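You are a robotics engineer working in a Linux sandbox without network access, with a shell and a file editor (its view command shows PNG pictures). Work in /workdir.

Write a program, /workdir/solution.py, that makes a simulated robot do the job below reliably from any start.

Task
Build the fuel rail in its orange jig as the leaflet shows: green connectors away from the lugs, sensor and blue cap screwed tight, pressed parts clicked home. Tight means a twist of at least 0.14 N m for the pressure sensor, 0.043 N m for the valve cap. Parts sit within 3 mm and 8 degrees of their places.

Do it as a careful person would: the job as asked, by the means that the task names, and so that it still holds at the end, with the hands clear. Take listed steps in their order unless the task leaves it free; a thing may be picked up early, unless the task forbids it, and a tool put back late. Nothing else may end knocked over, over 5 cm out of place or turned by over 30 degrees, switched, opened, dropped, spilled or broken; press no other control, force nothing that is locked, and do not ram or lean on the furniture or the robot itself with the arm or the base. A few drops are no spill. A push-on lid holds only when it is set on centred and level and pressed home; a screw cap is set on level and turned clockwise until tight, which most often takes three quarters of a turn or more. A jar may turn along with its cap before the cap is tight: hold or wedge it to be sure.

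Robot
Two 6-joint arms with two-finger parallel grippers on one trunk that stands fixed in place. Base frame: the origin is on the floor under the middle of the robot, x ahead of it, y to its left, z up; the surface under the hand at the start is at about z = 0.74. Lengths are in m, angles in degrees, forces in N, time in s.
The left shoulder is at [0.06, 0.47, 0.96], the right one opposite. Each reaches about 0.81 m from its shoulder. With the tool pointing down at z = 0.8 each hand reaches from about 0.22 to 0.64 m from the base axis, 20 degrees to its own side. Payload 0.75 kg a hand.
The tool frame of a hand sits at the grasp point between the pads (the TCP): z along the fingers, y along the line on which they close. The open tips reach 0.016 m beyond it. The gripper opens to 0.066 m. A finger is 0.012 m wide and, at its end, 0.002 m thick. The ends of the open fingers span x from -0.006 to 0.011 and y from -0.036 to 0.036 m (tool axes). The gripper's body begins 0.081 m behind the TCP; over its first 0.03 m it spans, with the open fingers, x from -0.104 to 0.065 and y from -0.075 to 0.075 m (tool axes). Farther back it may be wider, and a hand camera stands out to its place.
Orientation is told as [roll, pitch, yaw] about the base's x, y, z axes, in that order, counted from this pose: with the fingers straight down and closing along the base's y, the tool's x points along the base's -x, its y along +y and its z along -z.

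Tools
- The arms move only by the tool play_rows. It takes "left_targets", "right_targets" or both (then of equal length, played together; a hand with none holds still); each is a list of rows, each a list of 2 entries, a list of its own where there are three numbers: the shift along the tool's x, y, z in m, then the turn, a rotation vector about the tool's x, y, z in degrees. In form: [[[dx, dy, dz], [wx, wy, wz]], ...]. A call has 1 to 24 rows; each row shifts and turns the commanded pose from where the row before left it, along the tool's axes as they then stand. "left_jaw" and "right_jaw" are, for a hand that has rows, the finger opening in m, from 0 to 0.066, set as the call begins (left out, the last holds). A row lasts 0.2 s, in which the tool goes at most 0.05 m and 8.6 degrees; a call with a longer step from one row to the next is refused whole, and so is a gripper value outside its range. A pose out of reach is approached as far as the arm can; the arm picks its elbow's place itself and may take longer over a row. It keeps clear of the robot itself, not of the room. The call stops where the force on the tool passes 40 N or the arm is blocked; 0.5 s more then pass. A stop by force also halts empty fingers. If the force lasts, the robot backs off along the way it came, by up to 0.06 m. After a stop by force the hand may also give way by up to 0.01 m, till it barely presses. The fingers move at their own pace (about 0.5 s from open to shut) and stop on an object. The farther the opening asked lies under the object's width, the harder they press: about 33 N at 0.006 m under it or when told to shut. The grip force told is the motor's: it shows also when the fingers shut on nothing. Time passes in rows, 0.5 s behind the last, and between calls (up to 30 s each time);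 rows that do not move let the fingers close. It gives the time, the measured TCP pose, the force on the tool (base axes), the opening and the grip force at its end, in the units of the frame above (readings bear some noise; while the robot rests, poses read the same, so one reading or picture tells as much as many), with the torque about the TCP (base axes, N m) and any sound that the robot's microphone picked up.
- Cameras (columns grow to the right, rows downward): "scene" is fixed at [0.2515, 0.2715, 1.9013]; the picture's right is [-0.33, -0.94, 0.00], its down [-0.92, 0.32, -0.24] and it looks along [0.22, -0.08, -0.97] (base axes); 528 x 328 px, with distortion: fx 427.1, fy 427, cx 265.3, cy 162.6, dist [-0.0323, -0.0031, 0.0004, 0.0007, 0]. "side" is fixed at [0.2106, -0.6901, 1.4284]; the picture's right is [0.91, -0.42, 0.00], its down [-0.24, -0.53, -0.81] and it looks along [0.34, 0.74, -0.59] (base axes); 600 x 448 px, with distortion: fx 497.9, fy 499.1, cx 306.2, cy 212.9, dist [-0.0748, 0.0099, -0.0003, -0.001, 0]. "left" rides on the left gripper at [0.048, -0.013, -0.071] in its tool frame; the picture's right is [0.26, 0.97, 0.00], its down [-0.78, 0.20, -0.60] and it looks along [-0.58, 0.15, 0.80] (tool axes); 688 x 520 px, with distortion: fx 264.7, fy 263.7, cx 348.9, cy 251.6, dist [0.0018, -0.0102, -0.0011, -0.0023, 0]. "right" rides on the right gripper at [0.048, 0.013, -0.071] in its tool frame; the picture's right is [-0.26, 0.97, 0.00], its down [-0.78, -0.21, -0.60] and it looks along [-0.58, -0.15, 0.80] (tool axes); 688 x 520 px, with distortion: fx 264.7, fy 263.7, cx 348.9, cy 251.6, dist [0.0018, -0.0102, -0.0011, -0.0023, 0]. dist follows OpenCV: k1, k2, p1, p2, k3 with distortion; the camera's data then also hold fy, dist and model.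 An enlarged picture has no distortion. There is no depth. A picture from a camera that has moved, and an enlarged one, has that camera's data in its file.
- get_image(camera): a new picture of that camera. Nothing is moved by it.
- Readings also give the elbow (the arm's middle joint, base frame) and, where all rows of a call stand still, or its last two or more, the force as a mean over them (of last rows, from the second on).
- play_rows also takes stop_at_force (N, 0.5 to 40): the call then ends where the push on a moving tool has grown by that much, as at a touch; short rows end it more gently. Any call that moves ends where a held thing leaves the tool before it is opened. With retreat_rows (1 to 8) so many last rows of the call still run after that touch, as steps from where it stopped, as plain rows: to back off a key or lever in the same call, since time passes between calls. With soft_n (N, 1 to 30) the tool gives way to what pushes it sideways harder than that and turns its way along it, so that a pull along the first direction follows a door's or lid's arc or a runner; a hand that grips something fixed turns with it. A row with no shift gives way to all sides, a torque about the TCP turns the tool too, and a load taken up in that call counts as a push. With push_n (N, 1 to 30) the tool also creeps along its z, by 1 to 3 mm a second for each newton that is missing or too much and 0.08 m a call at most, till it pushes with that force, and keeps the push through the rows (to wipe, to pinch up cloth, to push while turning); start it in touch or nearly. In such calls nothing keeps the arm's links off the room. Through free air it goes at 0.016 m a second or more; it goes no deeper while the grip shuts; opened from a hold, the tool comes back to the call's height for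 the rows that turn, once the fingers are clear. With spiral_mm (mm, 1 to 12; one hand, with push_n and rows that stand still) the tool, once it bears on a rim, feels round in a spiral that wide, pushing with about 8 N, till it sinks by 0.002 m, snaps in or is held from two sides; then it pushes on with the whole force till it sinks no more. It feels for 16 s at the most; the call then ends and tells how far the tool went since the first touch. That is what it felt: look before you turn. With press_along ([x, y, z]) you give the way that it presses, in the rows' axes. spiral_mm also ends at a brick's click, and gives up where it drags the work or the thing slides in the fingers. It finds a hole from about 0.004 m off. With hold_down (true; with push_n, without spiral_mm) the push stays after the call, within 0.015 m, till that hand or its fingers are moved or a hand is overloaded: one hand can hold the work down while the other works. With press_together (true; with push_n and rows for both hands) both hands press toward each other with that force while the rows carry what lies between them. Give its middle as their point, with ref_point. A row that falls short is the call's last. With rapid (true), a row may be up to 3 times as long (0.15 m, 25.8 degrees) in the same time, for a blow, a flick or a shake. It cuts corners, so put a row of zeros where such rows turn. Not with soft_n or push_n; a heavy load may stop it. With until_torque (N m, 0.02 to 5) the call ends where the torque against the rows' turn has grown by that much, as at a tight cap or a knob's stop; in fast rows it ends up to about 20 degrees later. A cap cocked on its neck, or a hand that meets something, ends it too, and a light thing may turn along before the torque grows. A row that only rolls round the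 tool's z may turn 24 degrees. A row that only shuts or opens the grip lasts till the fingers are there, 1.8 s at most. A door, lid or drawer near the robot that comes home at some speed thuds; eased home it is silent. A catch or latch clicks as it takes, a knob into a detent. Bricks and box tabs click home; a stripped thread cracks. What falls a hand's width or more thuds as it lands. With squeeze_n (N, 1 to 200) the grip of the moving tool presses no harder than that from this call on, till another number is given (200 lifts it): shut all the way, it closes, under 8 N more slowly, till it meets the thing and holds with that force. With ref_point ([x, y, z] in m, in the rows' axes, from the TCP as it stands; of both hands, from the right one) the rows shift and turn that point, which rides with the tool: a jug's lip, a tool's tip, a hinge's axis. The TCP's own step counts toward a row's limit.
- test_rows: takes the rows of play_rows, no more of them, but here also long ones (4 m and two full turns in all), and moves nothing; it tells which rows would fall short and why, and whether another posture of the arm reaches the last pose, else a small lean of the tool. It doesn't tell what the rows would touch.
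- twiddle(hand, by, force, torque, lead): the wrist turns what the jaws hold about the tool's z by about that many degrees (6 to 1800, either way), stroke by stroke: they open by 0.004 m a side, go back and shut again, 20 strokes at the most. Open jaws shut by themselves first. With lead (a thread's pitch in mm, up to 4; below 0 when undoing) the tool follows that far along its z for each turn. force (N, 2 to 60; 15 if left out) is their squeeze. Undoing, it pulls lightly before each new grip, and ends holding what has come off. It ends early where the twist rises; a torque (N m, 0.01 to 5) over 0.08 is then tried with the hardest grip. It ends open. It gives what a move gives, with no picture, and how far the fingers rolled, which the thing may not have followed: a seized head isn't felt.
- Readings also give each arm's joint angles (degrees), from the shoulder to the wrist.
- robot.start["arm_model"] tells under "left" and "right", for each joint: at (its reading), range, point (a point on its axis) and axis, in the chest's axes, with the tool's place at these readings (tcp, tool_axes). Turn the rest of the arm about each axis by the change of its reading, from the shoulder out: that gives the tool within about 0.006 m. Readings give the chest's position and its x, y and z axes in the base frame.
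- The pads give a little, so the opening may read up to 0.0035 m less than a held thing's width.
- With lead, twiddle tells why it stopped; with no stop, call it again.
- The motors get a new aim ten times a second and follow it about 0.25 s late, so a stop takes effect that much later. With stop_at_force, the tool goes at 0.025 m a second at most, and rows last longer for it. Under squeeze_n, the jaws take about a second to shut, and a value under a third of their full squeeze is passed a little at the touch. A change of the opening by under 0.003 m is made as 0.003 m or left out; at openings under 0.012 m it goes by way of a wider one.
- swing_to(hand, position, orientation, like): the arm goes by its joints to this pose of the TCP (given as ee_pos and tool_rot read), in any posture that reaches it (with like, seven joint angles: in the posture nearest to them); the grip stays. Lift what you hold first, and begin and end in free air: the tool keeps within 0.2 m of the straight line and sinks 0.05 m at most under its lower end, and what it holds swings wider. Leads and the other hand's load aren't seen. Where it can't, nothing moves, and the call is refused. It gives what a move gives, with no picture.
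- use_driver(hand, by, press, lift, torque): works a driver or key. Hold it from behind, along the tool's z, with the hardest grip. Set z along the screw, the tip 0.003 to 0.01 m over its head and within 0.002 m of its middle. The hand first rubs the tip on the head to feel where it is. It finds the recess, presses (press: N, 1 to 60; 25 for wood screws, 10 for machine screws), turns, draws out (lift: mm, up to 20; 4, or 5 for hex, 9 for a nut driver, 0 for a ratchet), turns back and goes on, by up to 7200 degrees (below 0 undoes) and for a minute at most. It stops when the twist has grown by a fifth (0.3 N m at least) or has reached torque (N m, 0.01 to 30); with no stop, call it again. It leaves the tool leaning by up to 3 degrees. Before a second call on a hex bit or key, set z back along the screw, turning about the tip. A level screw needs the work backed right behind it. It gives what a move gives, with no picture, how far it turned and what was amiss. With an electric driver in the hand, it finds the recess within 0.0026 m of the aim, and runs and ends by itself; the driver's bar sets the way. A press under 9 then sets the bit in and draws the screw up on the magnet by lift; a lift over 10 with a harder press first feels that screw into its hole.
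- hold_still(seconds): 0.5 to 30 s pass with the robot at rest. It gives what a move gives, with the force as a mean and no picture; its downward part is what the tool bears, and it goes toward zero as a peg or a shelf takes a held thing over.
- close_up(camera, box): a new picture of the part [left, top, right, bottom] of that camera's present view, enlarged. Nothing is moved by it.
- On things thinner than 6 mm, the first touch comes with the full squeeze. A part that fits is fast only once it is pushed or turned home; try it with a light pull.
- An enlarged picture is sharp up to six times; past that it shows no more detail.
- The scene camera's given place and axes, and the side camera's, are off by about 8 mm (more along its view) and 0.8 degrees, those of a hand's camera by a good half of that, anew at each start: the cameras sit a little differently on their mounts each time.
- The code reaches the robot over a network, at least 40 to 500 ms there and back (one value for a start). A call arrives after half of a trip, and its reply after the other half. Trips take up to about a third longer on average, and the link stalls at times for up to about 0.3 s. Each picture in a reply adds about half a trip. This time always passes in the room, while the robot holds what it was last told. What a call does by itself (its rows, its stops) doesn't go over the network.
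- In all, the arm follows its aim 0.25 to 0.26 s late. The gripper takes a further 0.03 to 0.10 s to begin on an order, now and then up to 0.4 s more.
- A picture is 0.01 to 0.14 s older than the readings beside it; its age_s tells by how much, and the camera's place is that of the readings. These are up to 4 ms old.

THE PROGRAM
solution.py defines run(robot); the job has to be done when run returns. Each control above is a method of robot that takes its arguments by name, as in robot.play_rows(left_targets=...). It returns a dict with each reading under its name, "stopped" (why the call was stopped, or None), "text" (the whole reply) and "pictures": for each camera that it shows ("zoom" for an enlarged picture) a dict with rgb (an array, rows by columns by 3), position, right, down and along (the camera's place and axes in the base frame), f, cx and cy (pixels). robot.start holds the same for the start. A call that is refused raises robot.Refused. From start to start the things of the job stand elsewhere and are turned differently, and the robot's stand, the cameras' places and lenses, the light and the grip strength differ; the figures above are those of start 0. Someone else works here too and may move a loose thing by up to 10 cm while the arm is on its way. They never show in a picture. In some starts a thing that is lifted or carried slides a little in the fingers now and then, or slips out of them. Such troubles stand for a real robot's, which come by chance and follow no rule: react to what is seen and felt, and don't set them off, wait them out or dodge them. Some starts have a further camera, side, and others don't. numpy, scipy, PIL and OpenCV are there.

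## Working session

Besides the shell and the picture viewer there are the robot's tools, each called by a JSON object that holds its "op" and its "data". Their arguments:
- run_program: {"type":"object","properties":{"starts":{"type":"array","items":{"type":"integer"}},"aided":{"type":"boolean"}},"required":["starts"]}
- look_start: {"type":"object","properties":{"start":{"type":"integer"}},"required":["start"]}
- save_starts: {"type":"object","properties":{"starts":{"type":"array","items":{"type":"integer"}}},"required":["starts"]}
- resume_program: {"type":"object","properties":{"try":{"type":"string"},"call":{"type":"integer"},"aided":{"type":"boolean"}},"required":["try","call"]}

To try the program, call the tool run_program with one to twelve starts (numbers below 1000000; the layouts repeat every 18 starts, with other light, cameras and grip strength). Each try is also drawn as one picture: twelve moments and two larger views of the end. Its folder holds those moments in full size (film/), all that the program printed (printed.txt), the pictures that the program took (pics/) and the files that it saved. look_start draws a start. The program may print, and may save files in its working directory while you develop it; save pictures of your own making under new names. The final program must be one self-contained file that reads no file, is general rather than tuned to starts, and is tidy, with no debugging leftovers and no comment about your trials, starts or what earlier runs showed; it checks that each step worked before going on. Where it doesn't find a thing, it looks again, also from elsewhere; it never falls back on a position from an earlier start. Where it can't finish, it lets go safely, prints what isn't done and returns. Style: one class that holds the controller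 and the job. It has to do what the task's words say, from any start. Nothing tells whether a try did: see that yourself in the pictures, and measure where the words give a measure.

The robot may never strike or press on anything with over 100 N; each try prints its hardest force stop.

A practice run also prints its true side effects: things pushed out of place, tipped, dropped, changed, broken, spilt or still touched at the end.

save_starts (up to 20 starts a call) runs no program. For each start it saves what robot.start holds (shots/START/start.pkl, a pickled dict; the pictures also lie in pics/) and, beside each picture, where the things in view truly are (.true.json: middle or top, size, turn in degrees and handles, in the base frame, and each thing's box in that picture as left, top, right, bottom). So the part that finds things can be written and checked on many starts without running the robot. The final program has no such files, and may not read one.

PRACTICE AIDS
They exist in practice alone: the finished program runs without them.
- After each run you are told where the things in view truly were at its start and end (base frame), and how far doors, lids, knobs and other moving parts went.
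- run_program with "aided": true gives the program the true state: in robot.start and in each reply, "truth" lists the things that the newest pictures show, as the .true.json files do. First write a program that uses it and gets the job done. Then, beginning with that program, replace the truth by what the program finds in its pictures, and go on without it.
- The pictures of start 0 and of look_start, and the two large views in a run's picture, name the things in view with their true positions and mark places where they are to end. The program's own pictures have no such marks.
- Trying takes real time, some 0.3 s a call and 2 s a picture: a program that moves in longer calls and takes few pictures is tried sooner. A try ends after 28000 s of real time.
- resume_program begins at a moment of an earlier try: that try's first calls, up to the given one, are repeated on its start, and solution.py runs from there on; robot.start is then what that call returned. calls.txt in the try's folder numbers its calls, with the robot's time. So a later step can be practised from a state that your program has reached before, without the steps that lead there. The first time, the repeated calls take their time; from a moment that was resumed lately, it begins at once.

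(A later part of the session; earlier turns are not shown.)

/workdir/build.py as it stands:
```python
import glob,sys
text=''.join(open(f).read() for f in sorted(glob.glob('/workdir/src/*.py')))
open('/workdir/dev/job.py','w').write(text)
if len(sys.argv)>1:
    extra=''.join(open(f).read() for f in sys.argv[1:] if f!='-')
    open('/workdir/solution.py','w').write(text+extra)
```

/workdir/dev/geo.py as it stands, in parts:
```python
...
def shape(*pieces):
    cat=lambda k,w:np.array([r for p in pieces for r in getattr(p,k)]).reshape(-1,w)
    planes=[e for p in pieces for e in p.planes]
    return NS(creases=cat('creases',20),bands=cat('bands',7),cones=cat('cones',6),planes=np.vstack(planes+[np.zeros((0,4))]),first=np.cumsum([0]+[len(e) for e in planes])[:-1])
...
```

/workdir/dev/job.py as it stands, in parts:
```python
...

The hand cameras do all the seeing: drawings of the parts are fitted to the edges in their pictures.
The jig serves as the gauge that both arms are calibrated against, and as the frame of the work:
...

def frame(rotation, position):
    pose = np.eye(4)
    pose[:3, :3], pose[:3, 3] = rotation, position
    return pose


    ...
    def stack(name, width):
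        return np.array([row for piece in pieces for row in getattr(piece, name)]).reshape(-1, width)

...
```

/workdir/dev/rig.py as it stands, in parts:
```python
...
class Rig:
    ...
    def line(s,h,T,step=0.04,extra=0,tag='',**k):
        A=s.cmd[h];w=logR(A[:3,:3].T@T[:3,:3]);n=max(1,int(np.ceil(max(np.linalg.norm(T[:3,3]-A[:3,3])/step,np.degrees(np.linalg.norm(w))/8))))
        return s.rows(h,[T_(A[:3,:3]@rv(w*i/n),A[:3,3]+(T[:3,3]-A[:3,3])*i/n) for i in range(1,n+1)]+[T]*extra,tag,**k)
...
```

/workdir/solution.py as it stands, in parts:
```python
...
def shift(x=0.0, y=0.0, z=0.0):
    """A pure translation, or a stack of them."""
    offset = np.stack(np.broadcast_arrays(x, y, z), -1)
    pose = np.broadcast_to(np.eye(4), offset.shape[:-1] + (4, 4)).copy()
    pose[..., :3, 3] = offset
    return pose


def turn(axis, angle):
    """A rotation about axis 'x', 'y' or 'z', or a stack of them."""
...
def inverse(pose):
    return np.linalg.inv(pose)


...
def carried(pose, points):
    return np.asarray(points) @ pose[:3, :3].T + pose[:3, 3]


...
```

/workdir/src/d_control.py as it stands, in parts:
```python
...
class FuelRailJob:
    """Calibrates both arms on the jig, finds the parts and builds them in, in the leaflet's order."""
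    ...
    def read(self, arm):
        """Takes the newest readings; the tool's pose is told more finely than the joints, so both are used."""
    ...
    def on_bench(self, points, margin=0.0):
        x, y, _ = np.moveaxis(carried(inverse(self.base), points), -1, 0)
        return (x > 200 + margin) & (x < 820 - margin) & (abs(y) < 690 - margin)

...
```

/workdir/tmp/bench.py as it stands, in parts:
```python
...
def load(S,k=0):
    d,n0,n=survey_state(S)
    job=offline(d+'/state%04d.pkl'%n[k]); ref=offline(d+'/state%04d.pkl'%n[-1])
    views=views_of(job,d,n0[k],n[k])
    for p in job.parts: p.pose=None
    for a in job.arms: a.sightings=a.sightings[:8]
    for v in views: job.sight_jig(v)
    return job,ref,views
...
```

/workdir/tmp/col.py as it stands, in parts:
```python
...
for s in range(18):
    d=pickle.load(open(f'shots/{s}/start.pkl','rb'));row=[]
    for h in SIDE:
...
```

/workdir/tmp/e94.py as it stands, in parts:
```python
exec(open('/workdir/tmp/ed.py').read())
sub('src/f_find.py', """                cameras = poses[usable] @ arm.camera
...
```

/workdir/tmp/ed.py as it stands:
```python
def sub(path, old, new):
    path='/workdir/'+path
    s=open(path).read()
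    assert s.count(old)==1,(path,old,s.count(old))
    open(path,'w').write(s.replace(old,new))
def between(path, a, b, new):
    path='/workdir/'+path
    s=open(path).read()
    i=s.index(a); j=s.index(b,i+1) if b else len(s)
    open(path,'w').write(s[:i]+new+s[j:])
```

View /workdir/tmp/s310.png

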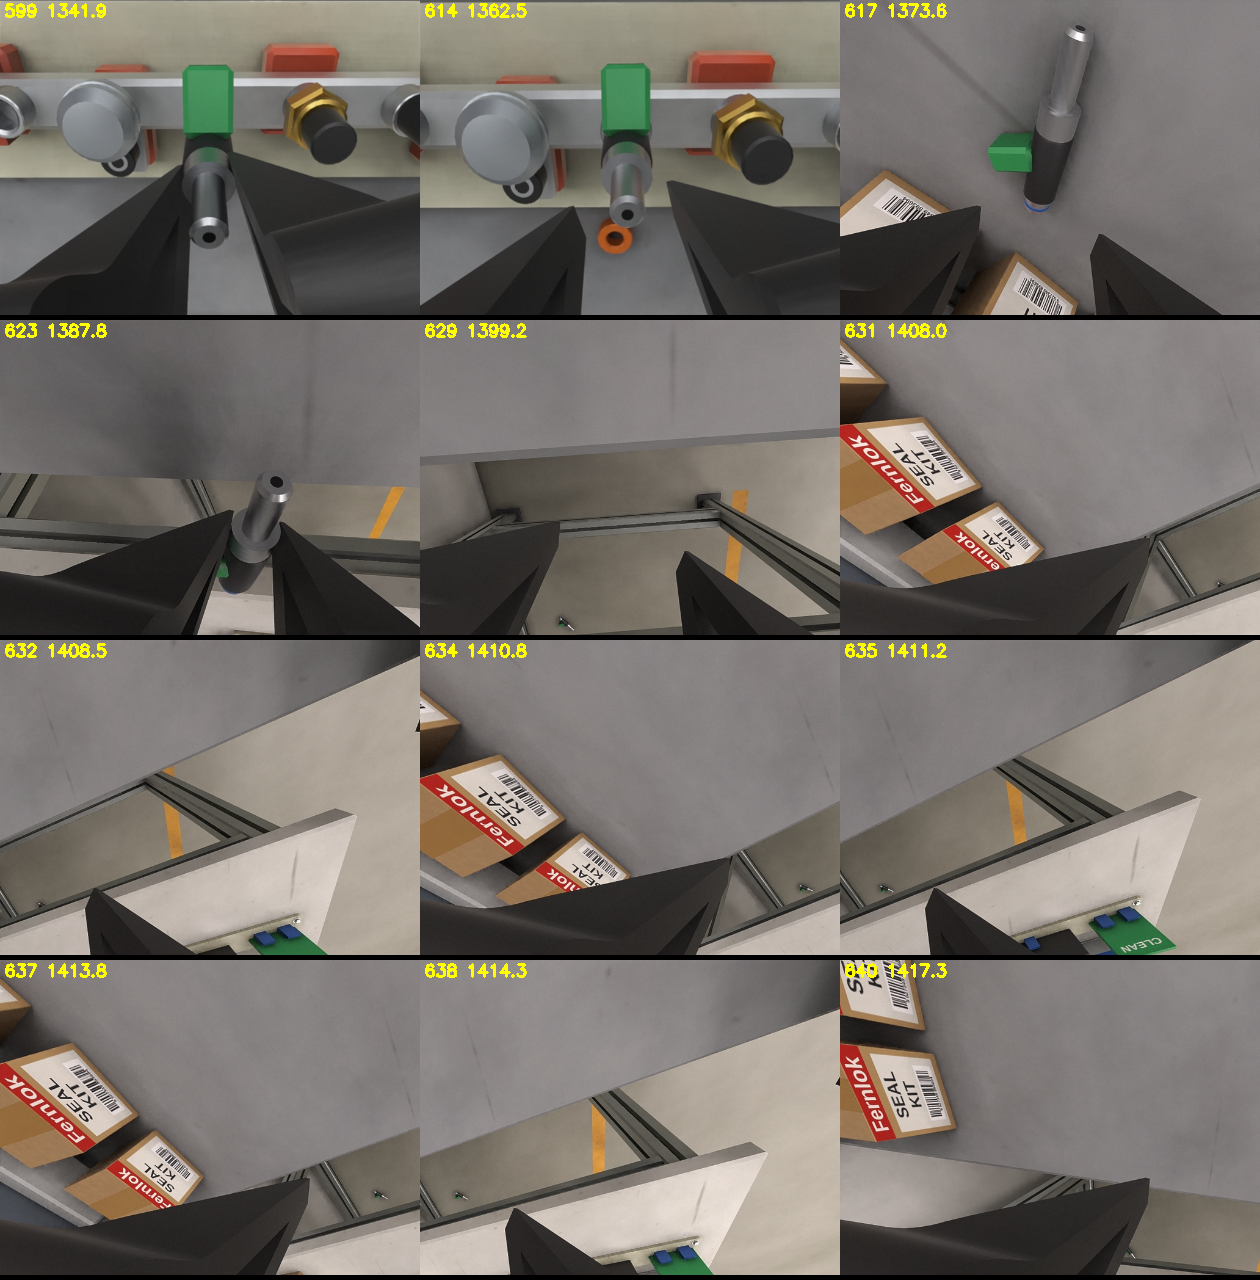

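```bash
cd /workdir && cat src/g_handle.py
```

```text
    # ------------------------------------------------------------ choosing grasps

    def effort(self, arm, poses, spans, part):
        """How awkward and how tight tool poses are, with the fingers shut and open as far as their spans tell."""
        lean, (q, usable) = np.pi - slant(poses), self.joints(arm, poses)
        usable &= lean < 52 * DEG
        stretched = (shoulder_load(q, part.weight) > SHOULDER_LIFTS) * (1 + np.maximum(q[:, 1] / DEG - 48, 0) ** 2 / 25)
        strained = np.maximum(strain(q), strain(self.joints(arm, shift(z=25) @ poses)[0]))
        cost, spans = np.where(usable, 2 * lean + strained + stretched, np.inf), np.broadcast_to(spans, (len(q), 2))
        for setback in arm.setbacks:
            cost += 4 * ((abs(poses - setback)[:, :3] @ (25, 25, 25, 1)).max(1) < 15)
        for shut, wide in np.unique(spans[usable], axis=0):
            rows = (spans == (shut, wide)).all(1)
            for opening, give in ((wide, 2.8), (shut, 1.5)):
                rows &= np.isfinite(cost)
                room = self.headroom(poses[rows], fingers(opening), 1, part)
                cost[rows] += np.where(room < -give, np.inf, (room < 0.8) * (3 - room))
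            rows &= np.isfinite(cost)
            for margin, price in ((3, 1.5), (6, 0.4)):
                cost[rows] += price * (self.headroom(poses[rows], fingers(wide), margin, part) < 0.8)
            room = self.headroom(poses[rows], HAND_SKIN, 6, part)
            cost[rows] += np.where(room < 2, np.inf, np.maximum(25 - room, 0) / 25 + np.maximum(8 - room, 0))
        return cost

    def delivery_effort(self, arm, poses):
        """The effort of taking what the arm holds to these tool poses."""
        cost = self.effort(arm, poses, grasps_of(arm.held.kind).spans[arm.held.grasp], arm.held)
        return np.where(arm.pinned & (self.joints(arm, poses)[0][:, 1] < arm.q[1]), np.inf, cost)

    @staticmethod
    def askew(kind, leans):
        """The drawback of fitting a part whose axis leans against the hand's; leaning one way, it hides its seat."""
        awry = leans / DEG - 3
        return 0.0 if kind == 'rail' else np.where(abs(awry - 5) < 35, (awry / np.where(awry > 0, 12, 9)) ** 2, np.inf)

    @staticmethod
    def over_a_stroke(kind, costs):
        """From the efforts at each spin, the worst in the quarter turn that a screwed part has to make from there."""
        return np.max([np.roll(costs, k, -1) for k in range(7)], axis=0) if kind in PITCHES else costs

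    def fitting_efforts(self, part, seat):
        """For each arm and grasp, the effort of fitting the part with it."""
        grasps = grasps_of(part.kind)
        drawbacks = np.where(grasps.ends == TOP, grasps.drawbacks + self.askew(part.kind, grasps.leans), np.inf)
        costs, rows = np.array([drawbacks, drawbacks]), np.isfinite(drawbacks)
        for arm, cost in zip(self.arms, costs):
            cost[rows] += self.effort(arm, seat @ inverse(grasps.poses[rows]), grasps.spans[rows], part)
            if part.kind not in KEYED:
                spun = self.over_a_stroke(part.kind, cost.reshape(-1, len(SPINS)))
                cost[:] = np.repeat(spun.min(1), len(SPINS))
        return costs

    def picking_efforts(self, part, pose, fitting, detour=SETTING):
        """For each arm and grasp, the effort of picking the part up at a pose and of all that has to follow."""
        grasps, costs = grasps_of(part.kind), []
        poses, stands = pose @ inverse(grasps.poses), (part.kind not in LYING) & (abs(grasps.leans) < 41 * DEG)
        for arm, own, other in zip(self.arms, fitting, fitting[::-1]):
            handing = np.where((grasps.ends == FOOT) & (abs(grasps.leans) > 55 * DEG), HANDING + other.min(), np.inf)
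            setting = detour + np.where(stands | (part.kind == 'rail'), 0, HANDING) + fitting.min()
            onward = np.min([own, handing, setting], axis=0)
            costs.append(self.effort(arm, poses, grasps.spans, part) + grasps.drawbacks + onward)
        return np.array(costs)

    def plan_meeting(self, giver, fitting):
        """The other arm's best grasp on what the giver holds, its effort, and where the giver should hold it out."""
        part, taker, best = giver.held, self.other(giver), Record(cost=np.inf)
        grasps, costs = grasps_of(part.kind), fitting[self.arms.index(taker)].copy()
        takes, rows = part.in_hand @ inverse(grasps.poses), np.argsort(costs)[:150]
        for opening in np.unique(grasps.openings[rows]):
            same = rows[grasps.openings[rows] == opening]
            points = np.vstack([fingers(opening), fingers(opening - 9), HAND_SKIN[::2]])
            points = points @ np.swapaxes(takes[same, :3, :3], 1, 2) + takes[same, None, :3, 3]
            gaps = distance_from(hand_hulls(giver.opening + 3), points).min(1)
            costs[same] += np.where(gaps > 1.5, 4 / np.maximum(gaps, 1.5), np.inf)
        spots = carried(self.base, self.rng.uniform((290, -90, 80), (460, 90, 190), (4000, 3)) + (0, 0, TABLE_HEIGHT))
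        poses = shift(*spots.T) @ hand_turns(self.rng, 4000, 80)
        for grasp in rows[np.argsort(costs[rows])[:8]]:
            cost, hands = costs[grasp] + spots[:, 2] / 150, ((giver, poses), (taker, poses @ takes[grasp]))
            for arm, options in hands:
                q, usable = self.joints(arm, options)
                cost = cost + np.where(usable, strain(q) + 0.3 * (np.pi - slant(options)) ** 4, np.inf)
            for k in np.argsort(cost)[:20]:
                if cost[k] < best.cost and all(self.headroom(options[k], self.riders(arm), 30) > 25 and
                                               self.headroom(options[k] @ shift(z=-130), HAND_SKIN, 5) > 0
                                               for arm, options in hands):
                    best = Record(cost=cost[k], grasp=grasp, pose=poses[k], fitting=costs[grasp])
        return best

    def rests_for(self, part):
        """The turns in which a held part is best set down: steady, with the fingers side by side over the table."""
        tilts = {'rail': (0,), 'ring': (0, 45, 135)}.get(part.kind, (0, 90, 180))
        spins = {'rail': 360, 'injector': 180, 'sensor': 60}.get(part.kind, 15)
        rests = np.array([turn('y', tilt * DEG) @ turn('z', spin * DEG) for tilt in tilts
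                          for spin in range(0, 360, spins)])
        rests[:, 2, 3] = 0.3 - (part.drawing.corners @ rests[:, 2, :3].T).min(0)
        hands = rests @ inverse(part.in_hand)
        tips = (fingers(grasps_of(part.kind).openings[part.grasp]) @ hands[:, 2, :3].T + hands[:, 2, 3]).min(0)
        drops = np.maximum(1.5 - tips, 0)
        awry = abs(hands[:, 2, 1]) + drops / 8 + 9 * (np.pi - slant(hands) > 52 * DEG) + \
            (part.kind in LYING) * abs(rests[:, 2, 2]) - (part.kind == 'ring') * rests[:, 2, 2]
        return (shift(z=drops) @ rests)[awry < awry.min() + 0.1]

    def plan_setting(self, arm, fitting):
        """A free place on the table for what the arm holds, from which it is best taken further."""
        part, rests, count = arm.held, self.rests_for(arm.held), 40000
        spots = np.c_[self.rng.uniform(240, 700, count), self.rng.normal(0, 260, count), np.zeros(count)]
        poses = shift(*(carried(self.base, spots) * (1, 1, 0)).T) @ turn('z', self.rng.uniform(0, 2 * np.pi, count)) @ \
            rests[self.rng.integers(len(rests), size=count)]
        q, free = self.joints(arm, poses @ inverse(part.in_hand))
        free &= (strain(q) < 4) & (q[:, 1] > (arm.q[1] if arm.pinned else -np.pi))
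        gap, verge = (12, 15) if part.kind == 'rail' else (22, 70)
        with self.as_built(self.steps[:self.last_step(part)]):
            for point in part.drawing.skin[::3]:
                spots = poses[free, :3, :3] @ point + poses[free, :3, 3]
                free[free] = (self.heights(spots, gap) == 0) & self.on_bench(spots, verge)
            poses, swings = poses[free][:2000], abs(q - arm.q).max(1)[free][:2000]
            costs = self.delivery_effort(arm, poses @ inverse(part.in_hand)) / 2 + swings
            rows = []
            for taker in self.arms:
                beyond = np.maximum(np.linalg.norm(poses[:, :2, 3] - self.shoulder(taker)[:2], axis=1) - 500, 0)
                order = np.argsort(costs + beyond / 30 + self.rng.uniform(0, 1.2, len(costs)))
                rows += [k for k in order[:20] if np.isfinite(costs[k])]
            rows.sort(key=lambda k: costs[k] + self.picking_efforts(part, poses[k], fitting, 3 * SETTING).min())
        return next((pose for pose in poses[rows] if self.overloaded(arm, arm.q) or
                     self.route(arm, shift(z=20) @ pose @ inverse(part.in_hand))[1] < 8), None)

    # ------------------------------------------------------------ handling

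    def slipped(self, arm):
        """Whether the fingers have shut on nothing where they should hold a part."""
        return arm.held is not None and arm.opening < grasps_of(arm.held.kind).widths[arm.held.grasp] - 6

    def standoff(self, arm, pose, part):
        """A pose back along the tool's axis, with room for the hand, from which the camera sees the work."""
        poses = pose @ shift(z=-np.arange(50, 130, 10))
        return poses[np.argmax(self.headroom(poses, self.riders(arm), 5, part) > 6)]

    def off_the_stop(self, arm, pose, spot):
        """Leans a tool pose outward about a spot of the tool frame, as far as keeps the shoulder clear of its stop."""
        q = self.joints(arm, pose)[0]
        lean = -1.7 * max(q[1] - 68 * DEG, 0) * self.frames(arm, q)[1, :3, 1] @ pose[:3, :3]
        return pose @ shift(*spot) @ nudge(np.r_[0, 0, 0, lean]) @ shift(*-spot)

    def close_on(self, arm, part, grasp, pose):
        """Comes in along the tool's axis and shuts the fingers on a part; gives its pose in the hand, if gripped."""
        grasps = grasps_of(part.kind)
        arm.jaw, planned, depth = grasps.openings[grasp], pose @ inverse(grasps.poses[grasp]), grasps.depths[grasp]
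        spot, long = np.array([PAD_X, 0, depth]), part.kind == 'rail'
        goal = self.off_the_stop(arm, planned, spot)
        aim, overlap = goal @ shift(z=2.5 * long), max(TIP - depth, 2.0)
        for back in (30, 12):
            near = aim @ shift(z=-back)
            self.drive(arm, self.straight(arm, self.pose(arm), near, 20) + self.straight(arm, near, aim, 6), True)
            miss = carried(inverse(self.pose(arm)) @ goal, spot) - spot
            if miss[2] > 7 or (miss[2] < overlap / 2 and (long or np.hypot(miss[0], miss[2]) < 1.6)):
                break
            aim = aim @ shift(*miss)
        if np.linalg.norm(miss) < 7 and miss[2] < overlap + 0.5:
            self.grip(arm, 0.0, squeeze_n=SQUEEZES.get(part.kind, 200))
            if -6 < arm.opening - grasps.widths[grasp] < 2.5:
                return shift(*miss * (1, 0, 1)) @ inverse(goal) @ pose
        arm.setbacks.append(planned)
        self.grip(arm, grasps.openings[grasp])
        self.move(arm, self.pose(arm) @ shift(z=-40), 12)
        return None

    def let_go(self, arm, back=40):
        """Opens the fingers and draws them back along their axis."""
        part, arm.held, arm.pinned = arm.held, None, False
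        self.grip(arm, max(grasps_of(part.kind).openings[part.grasp], arm.jaw))
        self.move(arm, self.pose(arm) @ shift(z=-back), 12)

    def take(self, part, fitting):
        """Grips a part with the grasp that suits what follows, after a close look at it; gives the arm that has it."""
        grasps, arm = grasps_of(part.kind), None
        for _ in range(4):
            costs, poses = self.picking_efforts(part, part.pose, fitting), part.pose @ inverse(grasps.poses)
            if arm:
                swings = np.arccos(np.clip(((poses[:, :3, :3] * self.pose(arm)[:3, :3]).sum((1, 2)) - 1) / 2, -1, 1))
                costs += 0.7
                costs[self.arms.index(arm)] += np.minimum(swings, 0.7) - 0.7
            index, grasp = np.unravel_index(costs.argmin(), costs.shape)
            if np.isinf(costs.min()):
                return None
            if arm is self.arms[index] and swings[grasp] < 0.7:
                break
            arm = self.arms[index]
            arm.jaw = min(grasps.openings[grasp] + 20, OPEN)
            self.travel(arm, self.standoff(arm, poses[grasp], part))
            if not self.examine(arm, part):
                arm.setbacks.append(poses[grasp])
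                self.look_for(part)
                return None
        in_hand = self.close_on(arm, part, grasp, part.pose)
        if in_hand is None:
            return None
        arm.held, part.in_hand, part.grasp, part.pose = part, in_hand, grasp, None
        return arm

    def pick(self, part, fitting):
        """Takes a part and lifts it, after making room at it if need be; gives the arm that has it."""
        for _ in range(5):
            if part.pose is None or not self.free(part):
                break
        arm = None if part.pose is None else self.take(part, fitting)
        if arm:
            self.move(arm, shift(z=30) @ self.pose(arm), 8)
        return arm

    def still_holds(self, arm):
        """Tells whether the part is still in the hand; one that has slipped out is looked for."""
        if self.slipped(arm):
            part = arm.held
            part.pose = self.pose(arm) @ part.in_hand
            self.let_go(arm)
            self.look_for(part)
        return arm.held is not None

    def put_down(self, arm, fitting):
        """Sets the held part on a free place of the table; tells whether there was one."""
        part = arm.held
        for _ in range(3):
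            pose, before = self.plan_setting(arm, fitting), part.in_hand
            if pose is None or not self.travel(arm, shift(z=20) @ pose @ inverse(before)):
                return pose is not None
            seen = self.examine_held(arm, self.picture(arm, self.framing(part, self.pose(arm) @ before, 12), 3))
            if not apart(before, part.in_hand, 10, 8):
                break
        self.move(arm, pose @ inverse(part.in_hand), 4, True)
        part.pose = shift(z=0.3 - carried(pose, part.drawing.corners)[:, 2].min()) @ pose
        self.let_go(arm)
        if not seen or abs(np.sin(2 * slant(pose))) > 0.5:
            self.look_for(part)
        return True

    def lower(self, arm):
        """Lowers the held part onto whatever is under it, and lets it go there."""
        part = arm.held
        self.move(arm, shift(z=1 - self.headroom(self.pose(arm), self.riders(arm), 1)) @ self.pose(arm), 4)
        part.pose = self.pose(arm) @ part.in_hand
        self.let_go(arm)
        self.look_for(part)

    def hand_over(self, giver, meeting):
        """The giver holds the part out by its foot, and the other hand takes it by its top."""
        part, taker = giver.held, self.other(giver)
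        grasps = grasps_of(part.kind)
        if not self.travel(giver, meeting.pose):
            return
        pose = self.pose(giver) @ part.in_hand
        goal, taker.jaw = pose @ inverse(grasps.poses[meeting.grasp]), min(grasps.openings[meeting.grasp] + 20, OPEN)
        self.travel(taker, goal @ shift(z=-130), alone=False)
        self.move(taker, goal @ shift(z=-50), 30)
        view, in_hand = self.picture(taker, self.framing(part, pose, 12), 3), None
        tool = self.pose(giver)
        fit = self.follow_held(view, part, tool, 1.0, [(fingertip_drawing(giver.opening), tool)])
        if fit.merit > LIKELY and apart(pose, fit.pose, 10, 12):
            part.in_hand = inverse(tool) @ fit.pose
        elif fit.merit > LIKELY:
            in_hand = self.close_on(taker, part, meeting.grasp, fit.pose)
        if in_hand is None:
            self.move(taker, goal @ shift(z=-130), 30)
            return
        self.let_go(giver, 110)
        taker.held, part.in_hand, part.grasp = part, in_hand, meeting.grasp
```

```bash
cd /workdir && grep -n "on_bench\|self\.bench\|BENCH" src/*.py; sed -n '/def on_bench/,/^$/p' src/*.py; grep -n "def " src/e_setup.py src/f_find.py; sed -n '/def map_clutter/,/def survey/p' src/f_find.py | head -120
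```

```text
src/d_control.py:168:        on_table = (self.heights(spots, 20) == 0) & self.on_bench(spots)
src/d_control.py:175:    def on_bench(self, points, margin=0.0):
src/d_control.py:417:            usable &= self.on_bench((poses @ part.in_hand @ shift(x=end))[:, :3, 3], -20)
src/f_find.py:31:        return bool(self.on_bench(point)) and self.barred[row, column] == 0
src/g_handle.py:116:                free[free] = (self.heights(spots, gap) == 0) & self.on_bench(spots, verge)
    def on_bench(self, points, margin=0.0):
        x, y, _ = np.moveaxis(carried(inverse(self.base), points), -1, 0)
        return (x > 200 + margin) & (x < 820 - margin) & (abs(y) < 690 - margin)

src/e_setup.py:4:    def find_jig(self, arm):
src/e_setup.py:30:    def study_jig(self, arm, count):
src/e_setup.py:47:    def get_ready(self):
src/f_find.py:4:    def ground(self, point):
src/f_find.py:8:    def map_clutter(self, views):
src/f_find.py:29:    def in_the_open(self, point):
src/f_find.py:33:    def fallen_rails(self, view, pixel):
src/f_find.py:46:    def guesses(self, kind, view, pixel):
src/f_find.py:61:    def recognise(self, kind, view, guesses, views):
src/f_find.py:78:    def rest_doubt(pose, height):
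src/f_find.py:85:    def candidates(self, kind, views):
src/f_find.py:99:    def find_parts(self, views, enough):
src/f_find.py:101:        def new(fit):
src/f_find.py:121:    def overlooks(self, arm, pose, points):
src/f_find.py:128:    def scan(self, around=None, reach=2000.0):
src/f_find.py:154:    def survey(self, around=None, reach=2000.0):
src/f_find.py:161:    def look_for(self, part):
src/f_find.py:170:    def follow(self, view, shape, poses, doubt, blockers):
src/f_find.py:188:    def framing(self, part, pose, margin):
src/f_find.py:194:    def examine(self, arm, part, enough=LIKELY):
src/f_find.py:209:    def covered(self, part, camera):
src/f_find.py:215:    def look_at(self, part):
src/f_find.py:231:    def follow_held(self, view, part, tool, adrift, blockers):
src/f_find.py:245:    def examine_held(self, arm, view):
    def map_clutter(self, views):
        """Bars the back of the bench where no view has shown it bare; the leaflet there leans away from its foot."""
        cell, size = 4.0, self.bare.shape[::-1]
        to_base, corner = inverse(self.base @ shift(z=TABLE_HEIGHT)), np.array([140.0, -800.0])
        for view in (view for view in views if view.balanced):
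            light, a, b = np.moveaxis(tones_of(view.photo), -1, 0)
            odd = ((light > 0.25) | (np.hypot(a, b) > 0.25)) & (silhouette(view, self.fixed + self.blockers()) == 0)
            seen_from = Record(**{**vars(view), 'pose': to_base @ view.pose})
            odd, shown = plan_view(seen_from, np.float32(odd), 0.0, corner, size, cell)
            odd = cv2.morphologyEx(np.uint8(shown & (odd > 0.5)), cv2.MORPH_CLOSE, square(5)) | ~shown
            self.bare |= shown & (cv2.morphologyEx(odd, cv2.MORPH_OPEN, square(9)) == 0)
        x = corner[0] + cell * np.arange(size[0])
        clutter = cv2.morphologyEx(np.uint8(~self.bare), cv2.MORPH_OPEN, square(7)) > 0
        barred = np.maximum.accumulate((clutter & (x > to_base[0, 3] + 170)) | (x > 810), axis=1)
        heights = np.uint8(np.minimum(barred * (15 + 2 * cell * np.cumsum(barred, axis=1)), 255))
        heights[:, 0], heights[:, 1:11] = 200, 130
        to_map = shift(*-MAP_CORNER) @ inverse(to_base) @ shift(*corner) @ np.diag([cell, cell, 1, 1])
        self.barred = cv2.warpAffine(heights, to_map[:2, [0, 1, 3]], MAP_SIZE[::-1], flags=cv2.INTER_NEAREST,
                                     borderMode=cv2.BORDER_REPLICATE)
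        self.maps = {}

    def in_the_open(self, point):
        column, row = (point[:2] - MAP_CORNER).astype(int)
        return bool(self.on_bench(point)) and self.barred[row, column] == 0

    def fallen_rails(self, view, pixel):
        """The poses, with the mark at this pixel, in which the rail may have come down on what is under it."""
        shape, mark = DRAWINGS['rail'], MARKS['rail'][1]
        yaws, rolls, pitches = np.mgrid[-35:36:2.5, 0:360:20, -12:13:2] * DEG
        poses = turn('z', self.rail_heading + yaws) @ turn('y', pitches) @ turn('x', rolls)
        heights = np.full(yaws.shape, 30.0)
        for _ in range(4):
            poses[..., :3, 3] = on_level(view, pixel, heights[..., None]) - poses[..., :3, :3] @ mark
            heights -= [self.headroom(row, shape.skin[::6], 0) for row in poses]
        lowest = (poses @ shift(z=12))[..., 2, 3].argmin(-1)
        poses = np.take_along_axis(poses, lowest[..., None, None, None], 2).reshape(-1, 4, 4)
        return list(poses[poses[:, 2, 3] < 75])

    def guesses(self, kind, view, pixel):
        """The least misfit, and the likeliest poses, of a resting part whose mark is at this pixel."""
        shape, mark = DRAWINGS[kind], MARKS[kind][1]
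        poses = self.fallen_rails(view, pixel) if kind == 'rail' and self.rail_heading is not None else []
        for pose in resting_turns(kind):
            lowest, anchor = carried(pose, shape.corners)[:, 2].min(), carried(pose, mark)
            spot = on_level(view, pixel, anchor[2] - lowest)
            spot = on_level(view, pixel, anchor[2] - lowest + self.ground(spot))
            poses.append(shift(*(spot - anchor)) @ pose)
        slid = [slide(view, shape, pose, 15 if kind == 'damper' else 7) for pose in poses]
        misfits, poses = zip(*sorted(slid, key=lambda guess: guess[0]))
        attitudes = np.unique([pose[2, :3].round(2) for pose in poses], axis=0, return_index=True)[1]
        likeliest = sorted({0, 1, 2, 3, *(() if kind == 'rail' else attitudes)})
        return misfits[0] + 0.4 * (1 - showing(view, shape, poses[0])), [poses[k] for k in likeliest if k < len(poses)]

    def recognise(self, kind, view, guesses, views):
        """The best fit, in all the views, that grows from guesses made in one of them."""
        shape, best, blockers = DRAWINGS[kind], Record(merit=0.0), self.fixed + self.blockers()
        for guess in guesses:
            doubt, pose = self.rest_doubt(guess, 3), guess
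            if kind == 'rail' and self.rail_heading is not None:
                doubt = scatter(4, (10, 1.5, 1.5))
                pose = search(view, shape, guess, doubt, self.rng)
            pose = refine([view], shape, pose, doubt, (3, 2, 1.5), self.fixed).pose
            others = [other for other in views if showing(other, shape, pose) > 0.2]
            fit = refine(others, shape, pose, doubt, (4, 3, 2, 1.5, 1, 1), self.fixed, guess)
            share, count = agreement(others, shape, fit.pose, blockers)
            fit.merit = share * min(1, 0.55 + 0.3 * count) - 0.01 * fit.stray - 0.05 * (MARKS[kind][0] == METAL)
            best = max(best, fit, key=lambda option: option.merit)
        return best

    @staticmethod
    def rest_doubt(pose, height):
        """How far a resting part may be from a guess: one that stands is level, one that lies may lean."""
        standing = abs(pose[2, 2]) > 0.99
        doubt = scatter((3, 3, 0.3), (0.3, 0.3, 5)) if standing else scatter((3, 3, height), 7)
        to_part = adjoint(frame(pose[:3, :3].T, 0))
        return to_part @ doubt @ to_part.T

    def candidates(self, kind, views):
        """The patches in the views that may be a part of this kind, the best first."""
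        paint, _, least, _ = MARKS[kind]
        found, screened = [], []
        for view in views:
            found += [Record(view=view, pixel=pixel, spot=on_level(view, pixel, 12.0), size=min(area / least, 3))
                      for pixel, area in patches(view, paint, self.blockers()) if least < area < 14 * least]
        for patch in sorted(found, key=lambda option: -option.size * self.rng.uniform(1, 1.1)):
            near = [other.misfit for other in screened if np.linalg.norm(other.spot - patch.spot) < 15]
            if len(near) < 3 and min(near, default=1) > 0.3 and len(screened) < 100 and self.in_the_open(patch.spot):
                patch.misfit, patch.guesses = self.guesses(kind, patch.view, patch.pixel)
                screened.append(patch)
        return sorted([patch for patch in screened if patch.misfit < 0.8], key=lambda option: option.misfit)

    def find_parts(self, views, enough):
        """Gives lost parts the best fits in these views that have enough merit; doubtful ones get a close look."""
        def new(fit):
            middle = carried(fit.pose, DRAWINGS[kind].middle)
            return all(np.linalg.norm(carried(pose, shape.middle) - middle) > 8 for shape, pose in self.blockers())

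        for kind in MARKS:
            lost, fits = [part for part in self.parts if part.kind == kind and part.pose is None], []
            for patch in self.candidates(kind, views) if lost else []:
                column, row = np.int32(patch.pixel)
                if lost and len(fits) < 16 and not silhouette(patch.view, self.blockers())[row, column]:
                    fits.append(self.recognise(kind, patch.view, patch.guesses, views))
                    if fits[-1].merit > SURE and new(fits[-1]):
                        lost.pop().pose = levelled(kind, fits[-1].pose)
            for fit in sorted(fits, key=lambda option: -option.merit)[:COUNTS.get(kind, 1) + 2]:
                if lost and fit.merit > FAINT and new(fit):
                    lost[-1].pose = levelled(kind, fit.pose)
                    if fit.merit > enough or self.examine(self.look_at(lost[-1]), lost[-1], SURE):
                        lost.pop()
                    else:
                        lost[-1].pose = None

    def overlooks(self, arm, pose, points):
        """Which points the camera, with the tool at this pose, sees steeply and in the upper half of its picture."""
        camera = pose @ arm.camera
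        sight = points - camera[:3, 3]
        pixels = project(self.lenses[arm.name], sight @ camera[:3, :3])
        return (abs(pixels - (344, 128)) < (325, 112)).all(1) & (unit(sight)[:, 2] < -0.72)
```

```bash
cd /workdir && ls shots | tr '\n' ' '; python3 - <<'E'
import json,cv2,numpy as np,pickle,glob,os
def plan(rgb,d,x0=0.1,x1=0.95,y0=-1.1,y1=1.1,cell=0.005,z=0.74):
    xs=np.arange(x1,x0,-cell); ys=np.arange(y1,y0,-cell)
    P=np.stack([*np.meshgrid(xs,ys,indexing='ij'),np.full((len(xs),len(ys)),z)],-1)-np.array(d['position'])
    a=P@np.array(d['along']); u=P@np.array(d['right'])/a; v=P@np.array(d['down'])/a
    k=d.get('dist',[0]*5); r2=u*u+v*v; g=1+k[0]*r2+k[1]*r2*r2
    mu=np.float32(d['cx']+d['f']*u*g); mv=np.float32(d['cy']+d['f']*v*g); mu[a<0]=-1
    im=cv2.remap(rgb,mu,mv,cv2.INTER_LINEAR)
    for y in np.arange(-1,1.01,0.1):
        c=int((y1-y)/cell); cv2.line(im,(c,im.shape[0]-(14 if abs(round(y*10))%5==0 else 6)),(c,im.shape[0]),(0,255,255),1)
    for y in (-0.69,0.69):
        c=int((y1-y)/cell); cv2.line(im,(c,0),(c,im.shape[0]),(255,0,0),1)
    return im
ims=[]
for s in range(18):
    f=f'shots/{s}/start.pkl'
    if not os.path.exists(f): continue
    st=pickle.load(open(f,'rb')); p=st['pictures']['scene']
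    im=plan(np.ascontiguousarray(p['rgb']),p); cv2.putText(im,str(s),(4,16),0,0.6,(0,255,255),2); ims.append(im[...,::-1])
while len(ims)%3: ims.append(np.zeros_like(ims[0]))
cv2.imwrite('tmp/bench.png',np.vstack([np.hstack(ims[i:i+3]) for i in range(0,len(ims),3)]))
d=json.load(open('runs/064_start310/pics/689_zoom.json')); im=cv2.imread('runs/064_start310/pics/689_zoom.png'); h,w=im.shape[:2]
for px in ((0,139/315*h),(w-1,109/315*h)):
    r=np.array(d['along'])+np.array(d['right'])*(px[0]-d['cx'])/d['f']+np.array(d['down'])*(px[1]-d['cy'])/d['f']
    print(np.array(d['position'])+r*(0.74-d['position'][2])/r[2])
E
```

```text
0 1 10 11 12 13 14 15 16 17 2 3 4 5 6 7 8 9 [0.62106897 0.54315263 0.74      ]
[0.40627957 0.53767996 0.74      ]
```

View /workdir/tmp/bench.png

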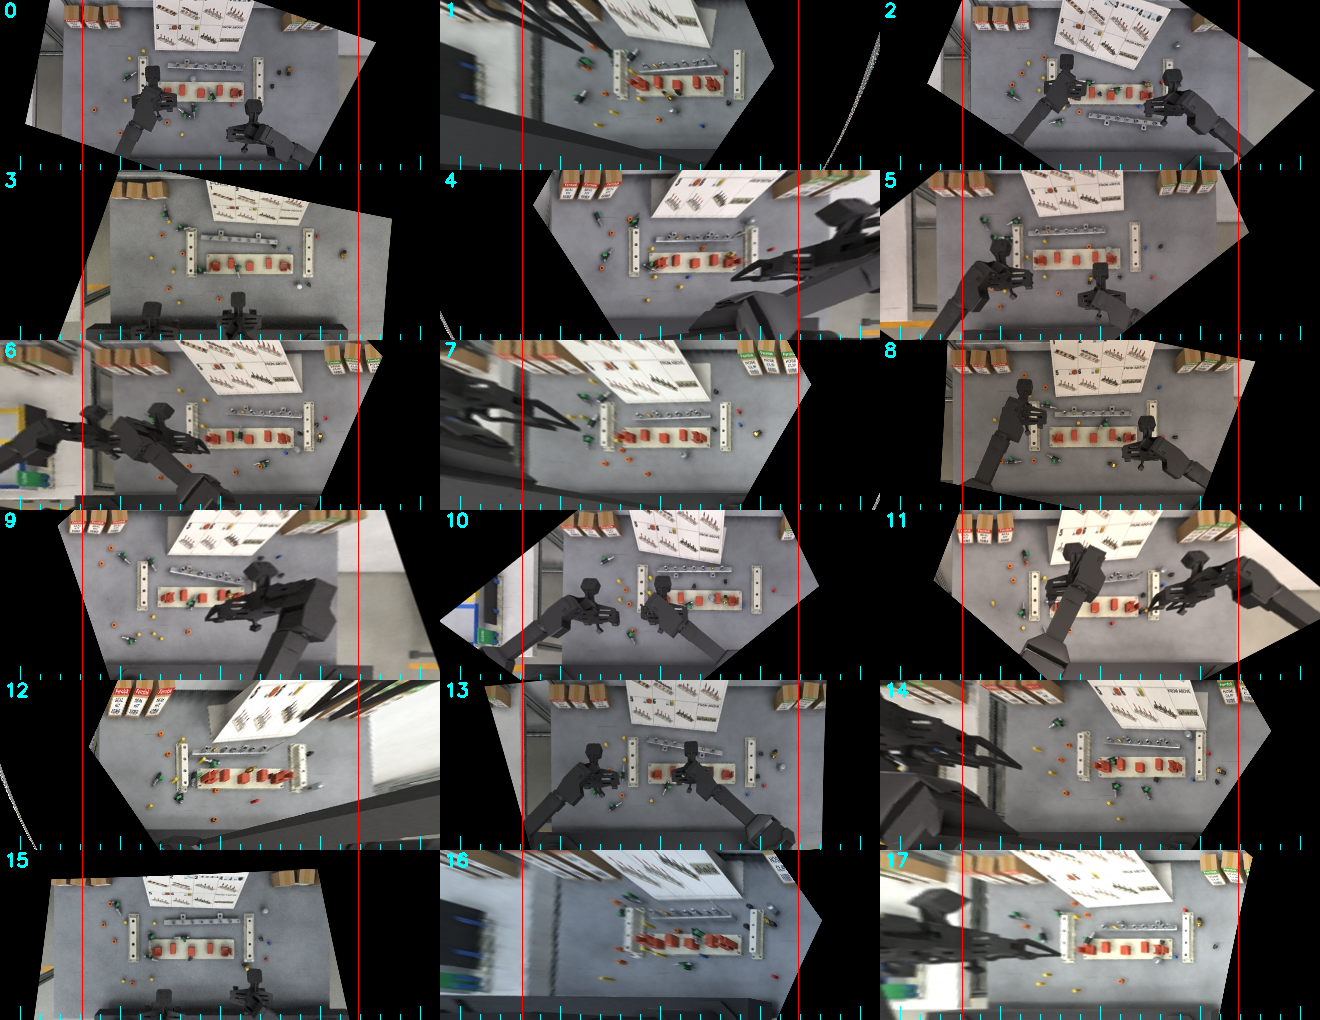

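```bash
cd /workdir && grep -n "MAP_CORNER\b.*=\|MAP_SIZE.*=" src/*.py | head -3; sed -n 155,178p src/d_control.py; sed -n 405,420p src/d_control.py; sed -n 128,168p src/f_find.py; sed -n 1,62p src/e_setup.py; grep -n "self.base =" src/*.py
```

```text
src/d_control.py:6:MAP_CORNER, MAP_SIZE = np.array([-1000, -700]), (1500, 2000)
src/f_find.py:25:        self.barred = cv2.warpAffine(heights, to_map[:2, [0, 1, 3]], MAP_SIZE[::-1], flags=cv2.INTER_NEAREST,
    def view_of(self, arm, shot):
        tool = inverse(arm.shoulder) @ self.camera_pose(shot) @ inverse(arm.told_camera)
        view = Record(arm=arm, q=joints_for(arm.side, tool)[0], opening=arm.opening, focal=shot['f'],
                      centre=np.array([shot['cx'], shot['cy']]), masked=np.ones(shot['rgb'].shape[:2], np.uint8))
        view.pose = self.pose(arm, view.q) @ arm.camera
        view.masked[4:-4, 4:-4] = 0
        for side in (1, -1):
            for k in range(len(FINGER) - 1):
                corners = carried(inverse(arm.camera), finger_corners(side, arm.opening, FINGER[k:k + 2]))
                fill(view.masked, project(view, corners), 1)
        view.masked = cv2.dilate(view.masked, np.ones((7, 7), np.uint8))
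        pixels = np.argwhere(view.masked[::12, ::12] == 0) * 12
        spots = on_level(view, pixels[:, ::-1], 0.0)
        on_table = (self.heights(spots, 20) == 0) & self.on_bench(spots)
        view.balanced = on_table.sum() > 150
        if view.balanced:
            arm.grey = np.median(shot['rgb'][tuple(pixels[on_table].T)], axis=0) + 1.0
        view.photo = np.uint8(shot['rgb']).tobytes(), shot['rgb'].shape, tuple(arm.grey)
        return view

    def on_bench(self, points, margin=0.0):
        x, y, _ = np.moveaxis(carried(inverse(self.base), points), -1, 0)
        return (x > 200 + margin) & (x < 820 - margin) & (abs(y) < 690 - margin)

    def tucked(self, arm, shoulder):
        """The path to a pose with the shoulder at this angle and under little load, in which the rail lies level."""
        count, part = 60000, arm.held
        waist, elbow, yaw, roll = self.rng.uniform((20, 40, -180, -14), (80, 115, 180, 14), (count, 4)).T * DEG
        postures = np.c_[waist, np.full(count, shoulder), elbow, np.zeros((count, 3))]
        wrists = np.vstack([self.pose(arm, q)[:, :3] @ (0, 0, -HAND, 1) for q in np.array_split(postures, 20)])
        poses = turn('z', yaw) @ turn('x', roll) @ inverse(part.in_hand)
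        poses[:, :3, 3] = wrists + HAND * poses[:, :3, 2]
        q, usable = self.joints(arm, poses)
        loads = shoulder_load(q, part.weight) - SHOULDER_LIFTS
        usable &= (loads < 0.2) & (poses[:, 2, 3] > 40) & (poses[:, 2, 3] < 180)
        for end in (-190, 190):
            usable &= self.on_bench((poses @ part.in_hand @ shift(x=end))[:, :3, 3], -20)
        costs = 6 * np.maximum(loads + 0.5, 0) + abs(roll) + abs(q - arm.q) @ (1, 0, 0, 0.3, 0, 0.5) + strain(q) / 2
        rows = np.flatnonzero(usable)[np.argsort(costs[usable])[:3000]]
        rows = rows[self.headroom(poses[rows], self.riders(arm)[::2], 20) > 12]
    def scan(self, around=None, reach=2000.0):
        """Views that show the bench, or the part of it round a point, twice over."""
        grid = np.meshgrid(np.arange(240, 790, 20), np.arange(-670, 680, 20), TABLE_HEIGHT)
        cells = carried(self.base, np.stack(grid, -1).reshape(-1, 3))
        wanted = 2.0 * (np.linalg.norm(cells - (0 if around is None else around), axis=1) < reach)
        nearest = np.argmin([np.linalg.norm(cells - self.shoulder(arm), axis=1) for arm in self.arms], axis=0)
        views = []
        for k, arm in enumerate(self.arms):
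            for _ in range(0 if arm.held else 9):
                own = np.flatnonzero((nearest == k) & (wanted > 0))
                if (wanted[own] ** 2).sum() < min(60, reach / 5):
                    break
                turns = hand_turns(self.rng, 1500, 35)
                poses = self.facing(arm, cells[self.rng.choice(own, len(turns))], 340, turns, -0.25)
                q, usable = self.joints(arm, poses)
                usable &= abs(q[:, 3]) < 90 * DEG
                usable[usable] = self.headroom(poses[usable], self.riders(arm), 30) > 30
                shown = np.reshape([self.overlooks(arm, pose, cells) for pose in poses[usable]], (-1, len(cells)))
                gains = shown @ (wanted ** 4 * np.where(nearest == k, 1, 0.5)) / (4 + abs(q[usable] - arm.q).max(1))
                if not gains.any():
                    break
                self.travel(arm, poses[usable][gains.argmax()])
                wanted = np.maximum(wanted - shown[gains.argmax()], 0)
                views += [self.picture(arm, zoom=1.8, middle=(x, 0)) for x in (0, PICTURE[0])]
        return views

    def survey(self, around=None, reach=2000.0):
        views = self.scan(around, reach)
        for view in views:
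            self.sight_jig(view)
        self.map_clutter(views)
        self.find_parts(views, LIKELY if around is None else SURE)

    def look_for(self, part):
        """Searches the bench round the place where a part has gone missing."""
        if part.kind == 'rail':
            self.rail_heading = heading(part.pose)
        spot, part.pose = carried(part.pose, part.drawing.middle) * (1, 1, 0), None
        for reach in (60 + part.drawing.radius, 160 + part.drawing.radius):
            if part.pose is None:
                self.survey(spot, reach)

    # ------------------------------------------------------------ getting ready

    def find_jig(self, arm):
        """Looks along the bench for the jig, and makes its frame that of the work."""
        for x, y, yaw in ((450, 0, 0), (450, 150, 0), (400, -100, 30), (520, 100, -30), (350, 300, 0)):
            turned_hand = self.base @ turn('z', yaw * DEG) @ turn('y', -8 * DEG) @ frame(FINGERS_DOWN, 0)
            spot = carried(self.base, (x, -y * arm.side, TABLE_HEIGHT))
            pose = self.facing(arm, spot, 330, turned_hand)
            self.travel(arm, pose)
            view = self.picture(arm)
            guess = jig_guess(view)
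            if guess.score < 0.2:
                continue
            before, self.base = self.base, inverse(guess.pose) @ self.base
            if not self.fixed:
                if self.sight_jig(view, scatter((12, 12, 10), (3, 3, 2.5))):
                    self.fixed = [(FIXTURE, np.eye(4))]
                    return True
            else:
                view.pose = inverse(guess.pose) @ view.pose
                found = self.sight_jig(view, scatter((12, 12, 10), (3, 3, 2.5)))
                if found:
                    self.base = before
                    self.calibrate(arm, 4)
                    return True
            self.base = before
        return False

    def study_jig(self, arm, count):
        """Looks at the jig from the poses that teach most about the arm's errors."""
        for _ in range(2 * count):
            if len(arm.sightings) >= count:
                break
            spots = np.c_[self.rng.uniform(-230, 230, 300), np.zeros((300, 2))]
            poses = self.facing(arm, spots, 230, hand_turns(self.rng, 300, 45))
            q, reached = self.joints(arm, poses)
            reached &= (self.headroom(poses, self.riders(arm), 40) > 60) & (abs(q[:, 3]) < 100 * DEG)
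            gains = []
            for option in q[reached][:50]:
                slopes = self.camera_slopes(arm, option)[1]
                gain = np.linalg.slogdet(slopes @ arm.doubt @ slopes.T + POSE_NOISE)[1]
                gains.append(gain - 0.5 * abs(option - arm.q).max())
            self.travel(arm, poses[reached][np.argmax(gains)])
            self.sight_jig(self.picture(arm))

    def get_ready(self):
        self.lenses = {name: Record(focal=shot['f'], centre=np.array([shot['cx'], shot['cy']]))
                       for name, shot in self.reading['pictures'].items()}
        for arm in self.arms:
            self.anchor(arm)
        for arm in self.arms:
            self.travel(arm, self.base @ frame(FINGERS_DOWN, (330, -330 * arm.side, TABLE_HEIGHT + 230)))
            self.find_camera(arm)
            self.grip(arm, OPEN)
            if not self.find_jig(arm):
                return False
            behind = carried(self.base, block(inverse(self.base)[0, 3] + 170, 1300, -900, 900, 0, 1))
            fill(self.barred, behind[:, :2] - MAP_CORNER, 255)
            self.maps = {}
            self.study_jig(arm, 8)
        return True
src/d_control.py:55:        self.base = shift(z=-TABLE_HEIGHT)
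src/e_setup.py:15:            before, self.base = self.base, inverse(guess.pose) @ self.base
src/e_setup.py:24:                    self.base = before
src/e_setup.py:27:            self.base = before
```

```bash
cd /workdir && python3 - <<'E'
exec(open('/workdir/tmp/ed.py').read())
sub('src/d_control.py','''    def on_bench(self, points, margin=0.0):
        x, y, _ = np.moveaxis(carried(inverse(self.base), points), -1, 0)
        return (x > 200 + margin) & (x < 820 - margin) & (abs(y) < 690 - margin)
''','''    def on_bench(self, points, margin=0.0):
        """Which points are over the bench: it lies right before the robot, with the jig midway between its ends."""
        ahead = carried(inverse(self.base), points)[..., 0]
        return (ahead > 200 + margin) & (ahead < 820 - margin) & (abs(points[..., 0]) < 690 - margin)
''')
sub('src/f_find.py','bool(self.on_bench(point)) and','bool(self.on_bench(point, -12)) and')
sub('src/g_handle.py','self.rng.normal(0, 260, count), np.zeros(count)]','self.rng.normal(0, 260, count).clip(-600, 600), np.zeros(count)]')
E
python3 build.py && python3 build.py - && awk 'length>120' solution.py | wc -l && diff solution.py runs/064_start310/solution.py
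(timeout 150 python3 tmp/sim.py 4 > tmp/s3.txt 2>&1 &)
python3 - <<'E'
import sys; sys.path.insert(0,'/workdir')
import solution as s, numpy as np
j=s.FuelRailJob.__new__(s.FuelRailJob)
jig=s.shift(460,-151,s.TABLE_HEIGHT)@s.turn('z',-np.pi/2)
j.base=s.inverse(jig)
for p in ((520,570),(520,480),(520,460),(520,-700),(197,78),(185,0)):
    w=s.carried(j.base,(*p,s.TABLE_HEIGHT)); print(p,w.round(),j.on_bench(w,70),j.on_bench(w,-12))
print(j.on_bench(np.zeros((4,5,3))).shape)
E
timeout 150 python3 tmp/sim.py 7 | tail -1 | cut -c1-200; tail -1 tmp/s3.txt | cut -c1-200
```

```text
1
1018,1020c1018,1019
<         """Which points are over the bench: it lies right before the robot, with the jig midway between its ends."""
<         ahead = carried(inverse(self.base), points)[..., 0]
<         return (ahead > 200 + margin) & (ahead < 820 - margin) & (abs(points[..., 0]) < 690 - margin)
---
>         x, y, _ = np.moveaxis(carried(inverse(self.base), points), -1, 0)
>         return (x > 200 + margin) & (x < 820 - margin) & (abs(y) < 690 - margin)
1399c1398
<         return bool(self.on_bench(point, -12)) and self.barred[row, column] == 0
---
>         return bool(self.on_bench(point)) and self.barred[row, column] == 0
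1726c1725
<         spots = np.c_[self.rng.uniform(240, 700, count), self.rng.normal(0, 260, count).clip(-600, 600), np.zeros(count)]
---
>         spots = np.c_[self.rng.uniform(240, 700, count), self.rng.normal(0, 260, count), np.zeros(count)]
(520, 570) [-721.   60.    0.] False False
(520, 480) [-631.   60.    0.] False True
(520, 460) [-611.   60.    0.] True True
(520, -700) [549.  60.   0.] True True
(197, 78) [-229. -263.    0.] False True
(185, 0) [-151. -275.    0.] False False
(4, 5)
7 OK 127s grips 35 rail 1 asides 0 ['jump 14 relieve'] ['r [56, 53, 60, -6, 38, 8](10.44)->[49, 53, 60, -11, 105, 156] load 9.03 roll 10 max 10 n47', 'r [49, 53, 60, -11, 105, 156](9.03)->[50, 28, 92,
4 OK 118s grips 34 rail 1 asides 0 ["hand hits move/move right -79 row 3/4 at [-241.1 -293.5  120.9] base [143.1 111.9 860.9] ['close sensor right [149.6  39.2  23.8] w 11.1 end 1 lean -100']", "hand 
```

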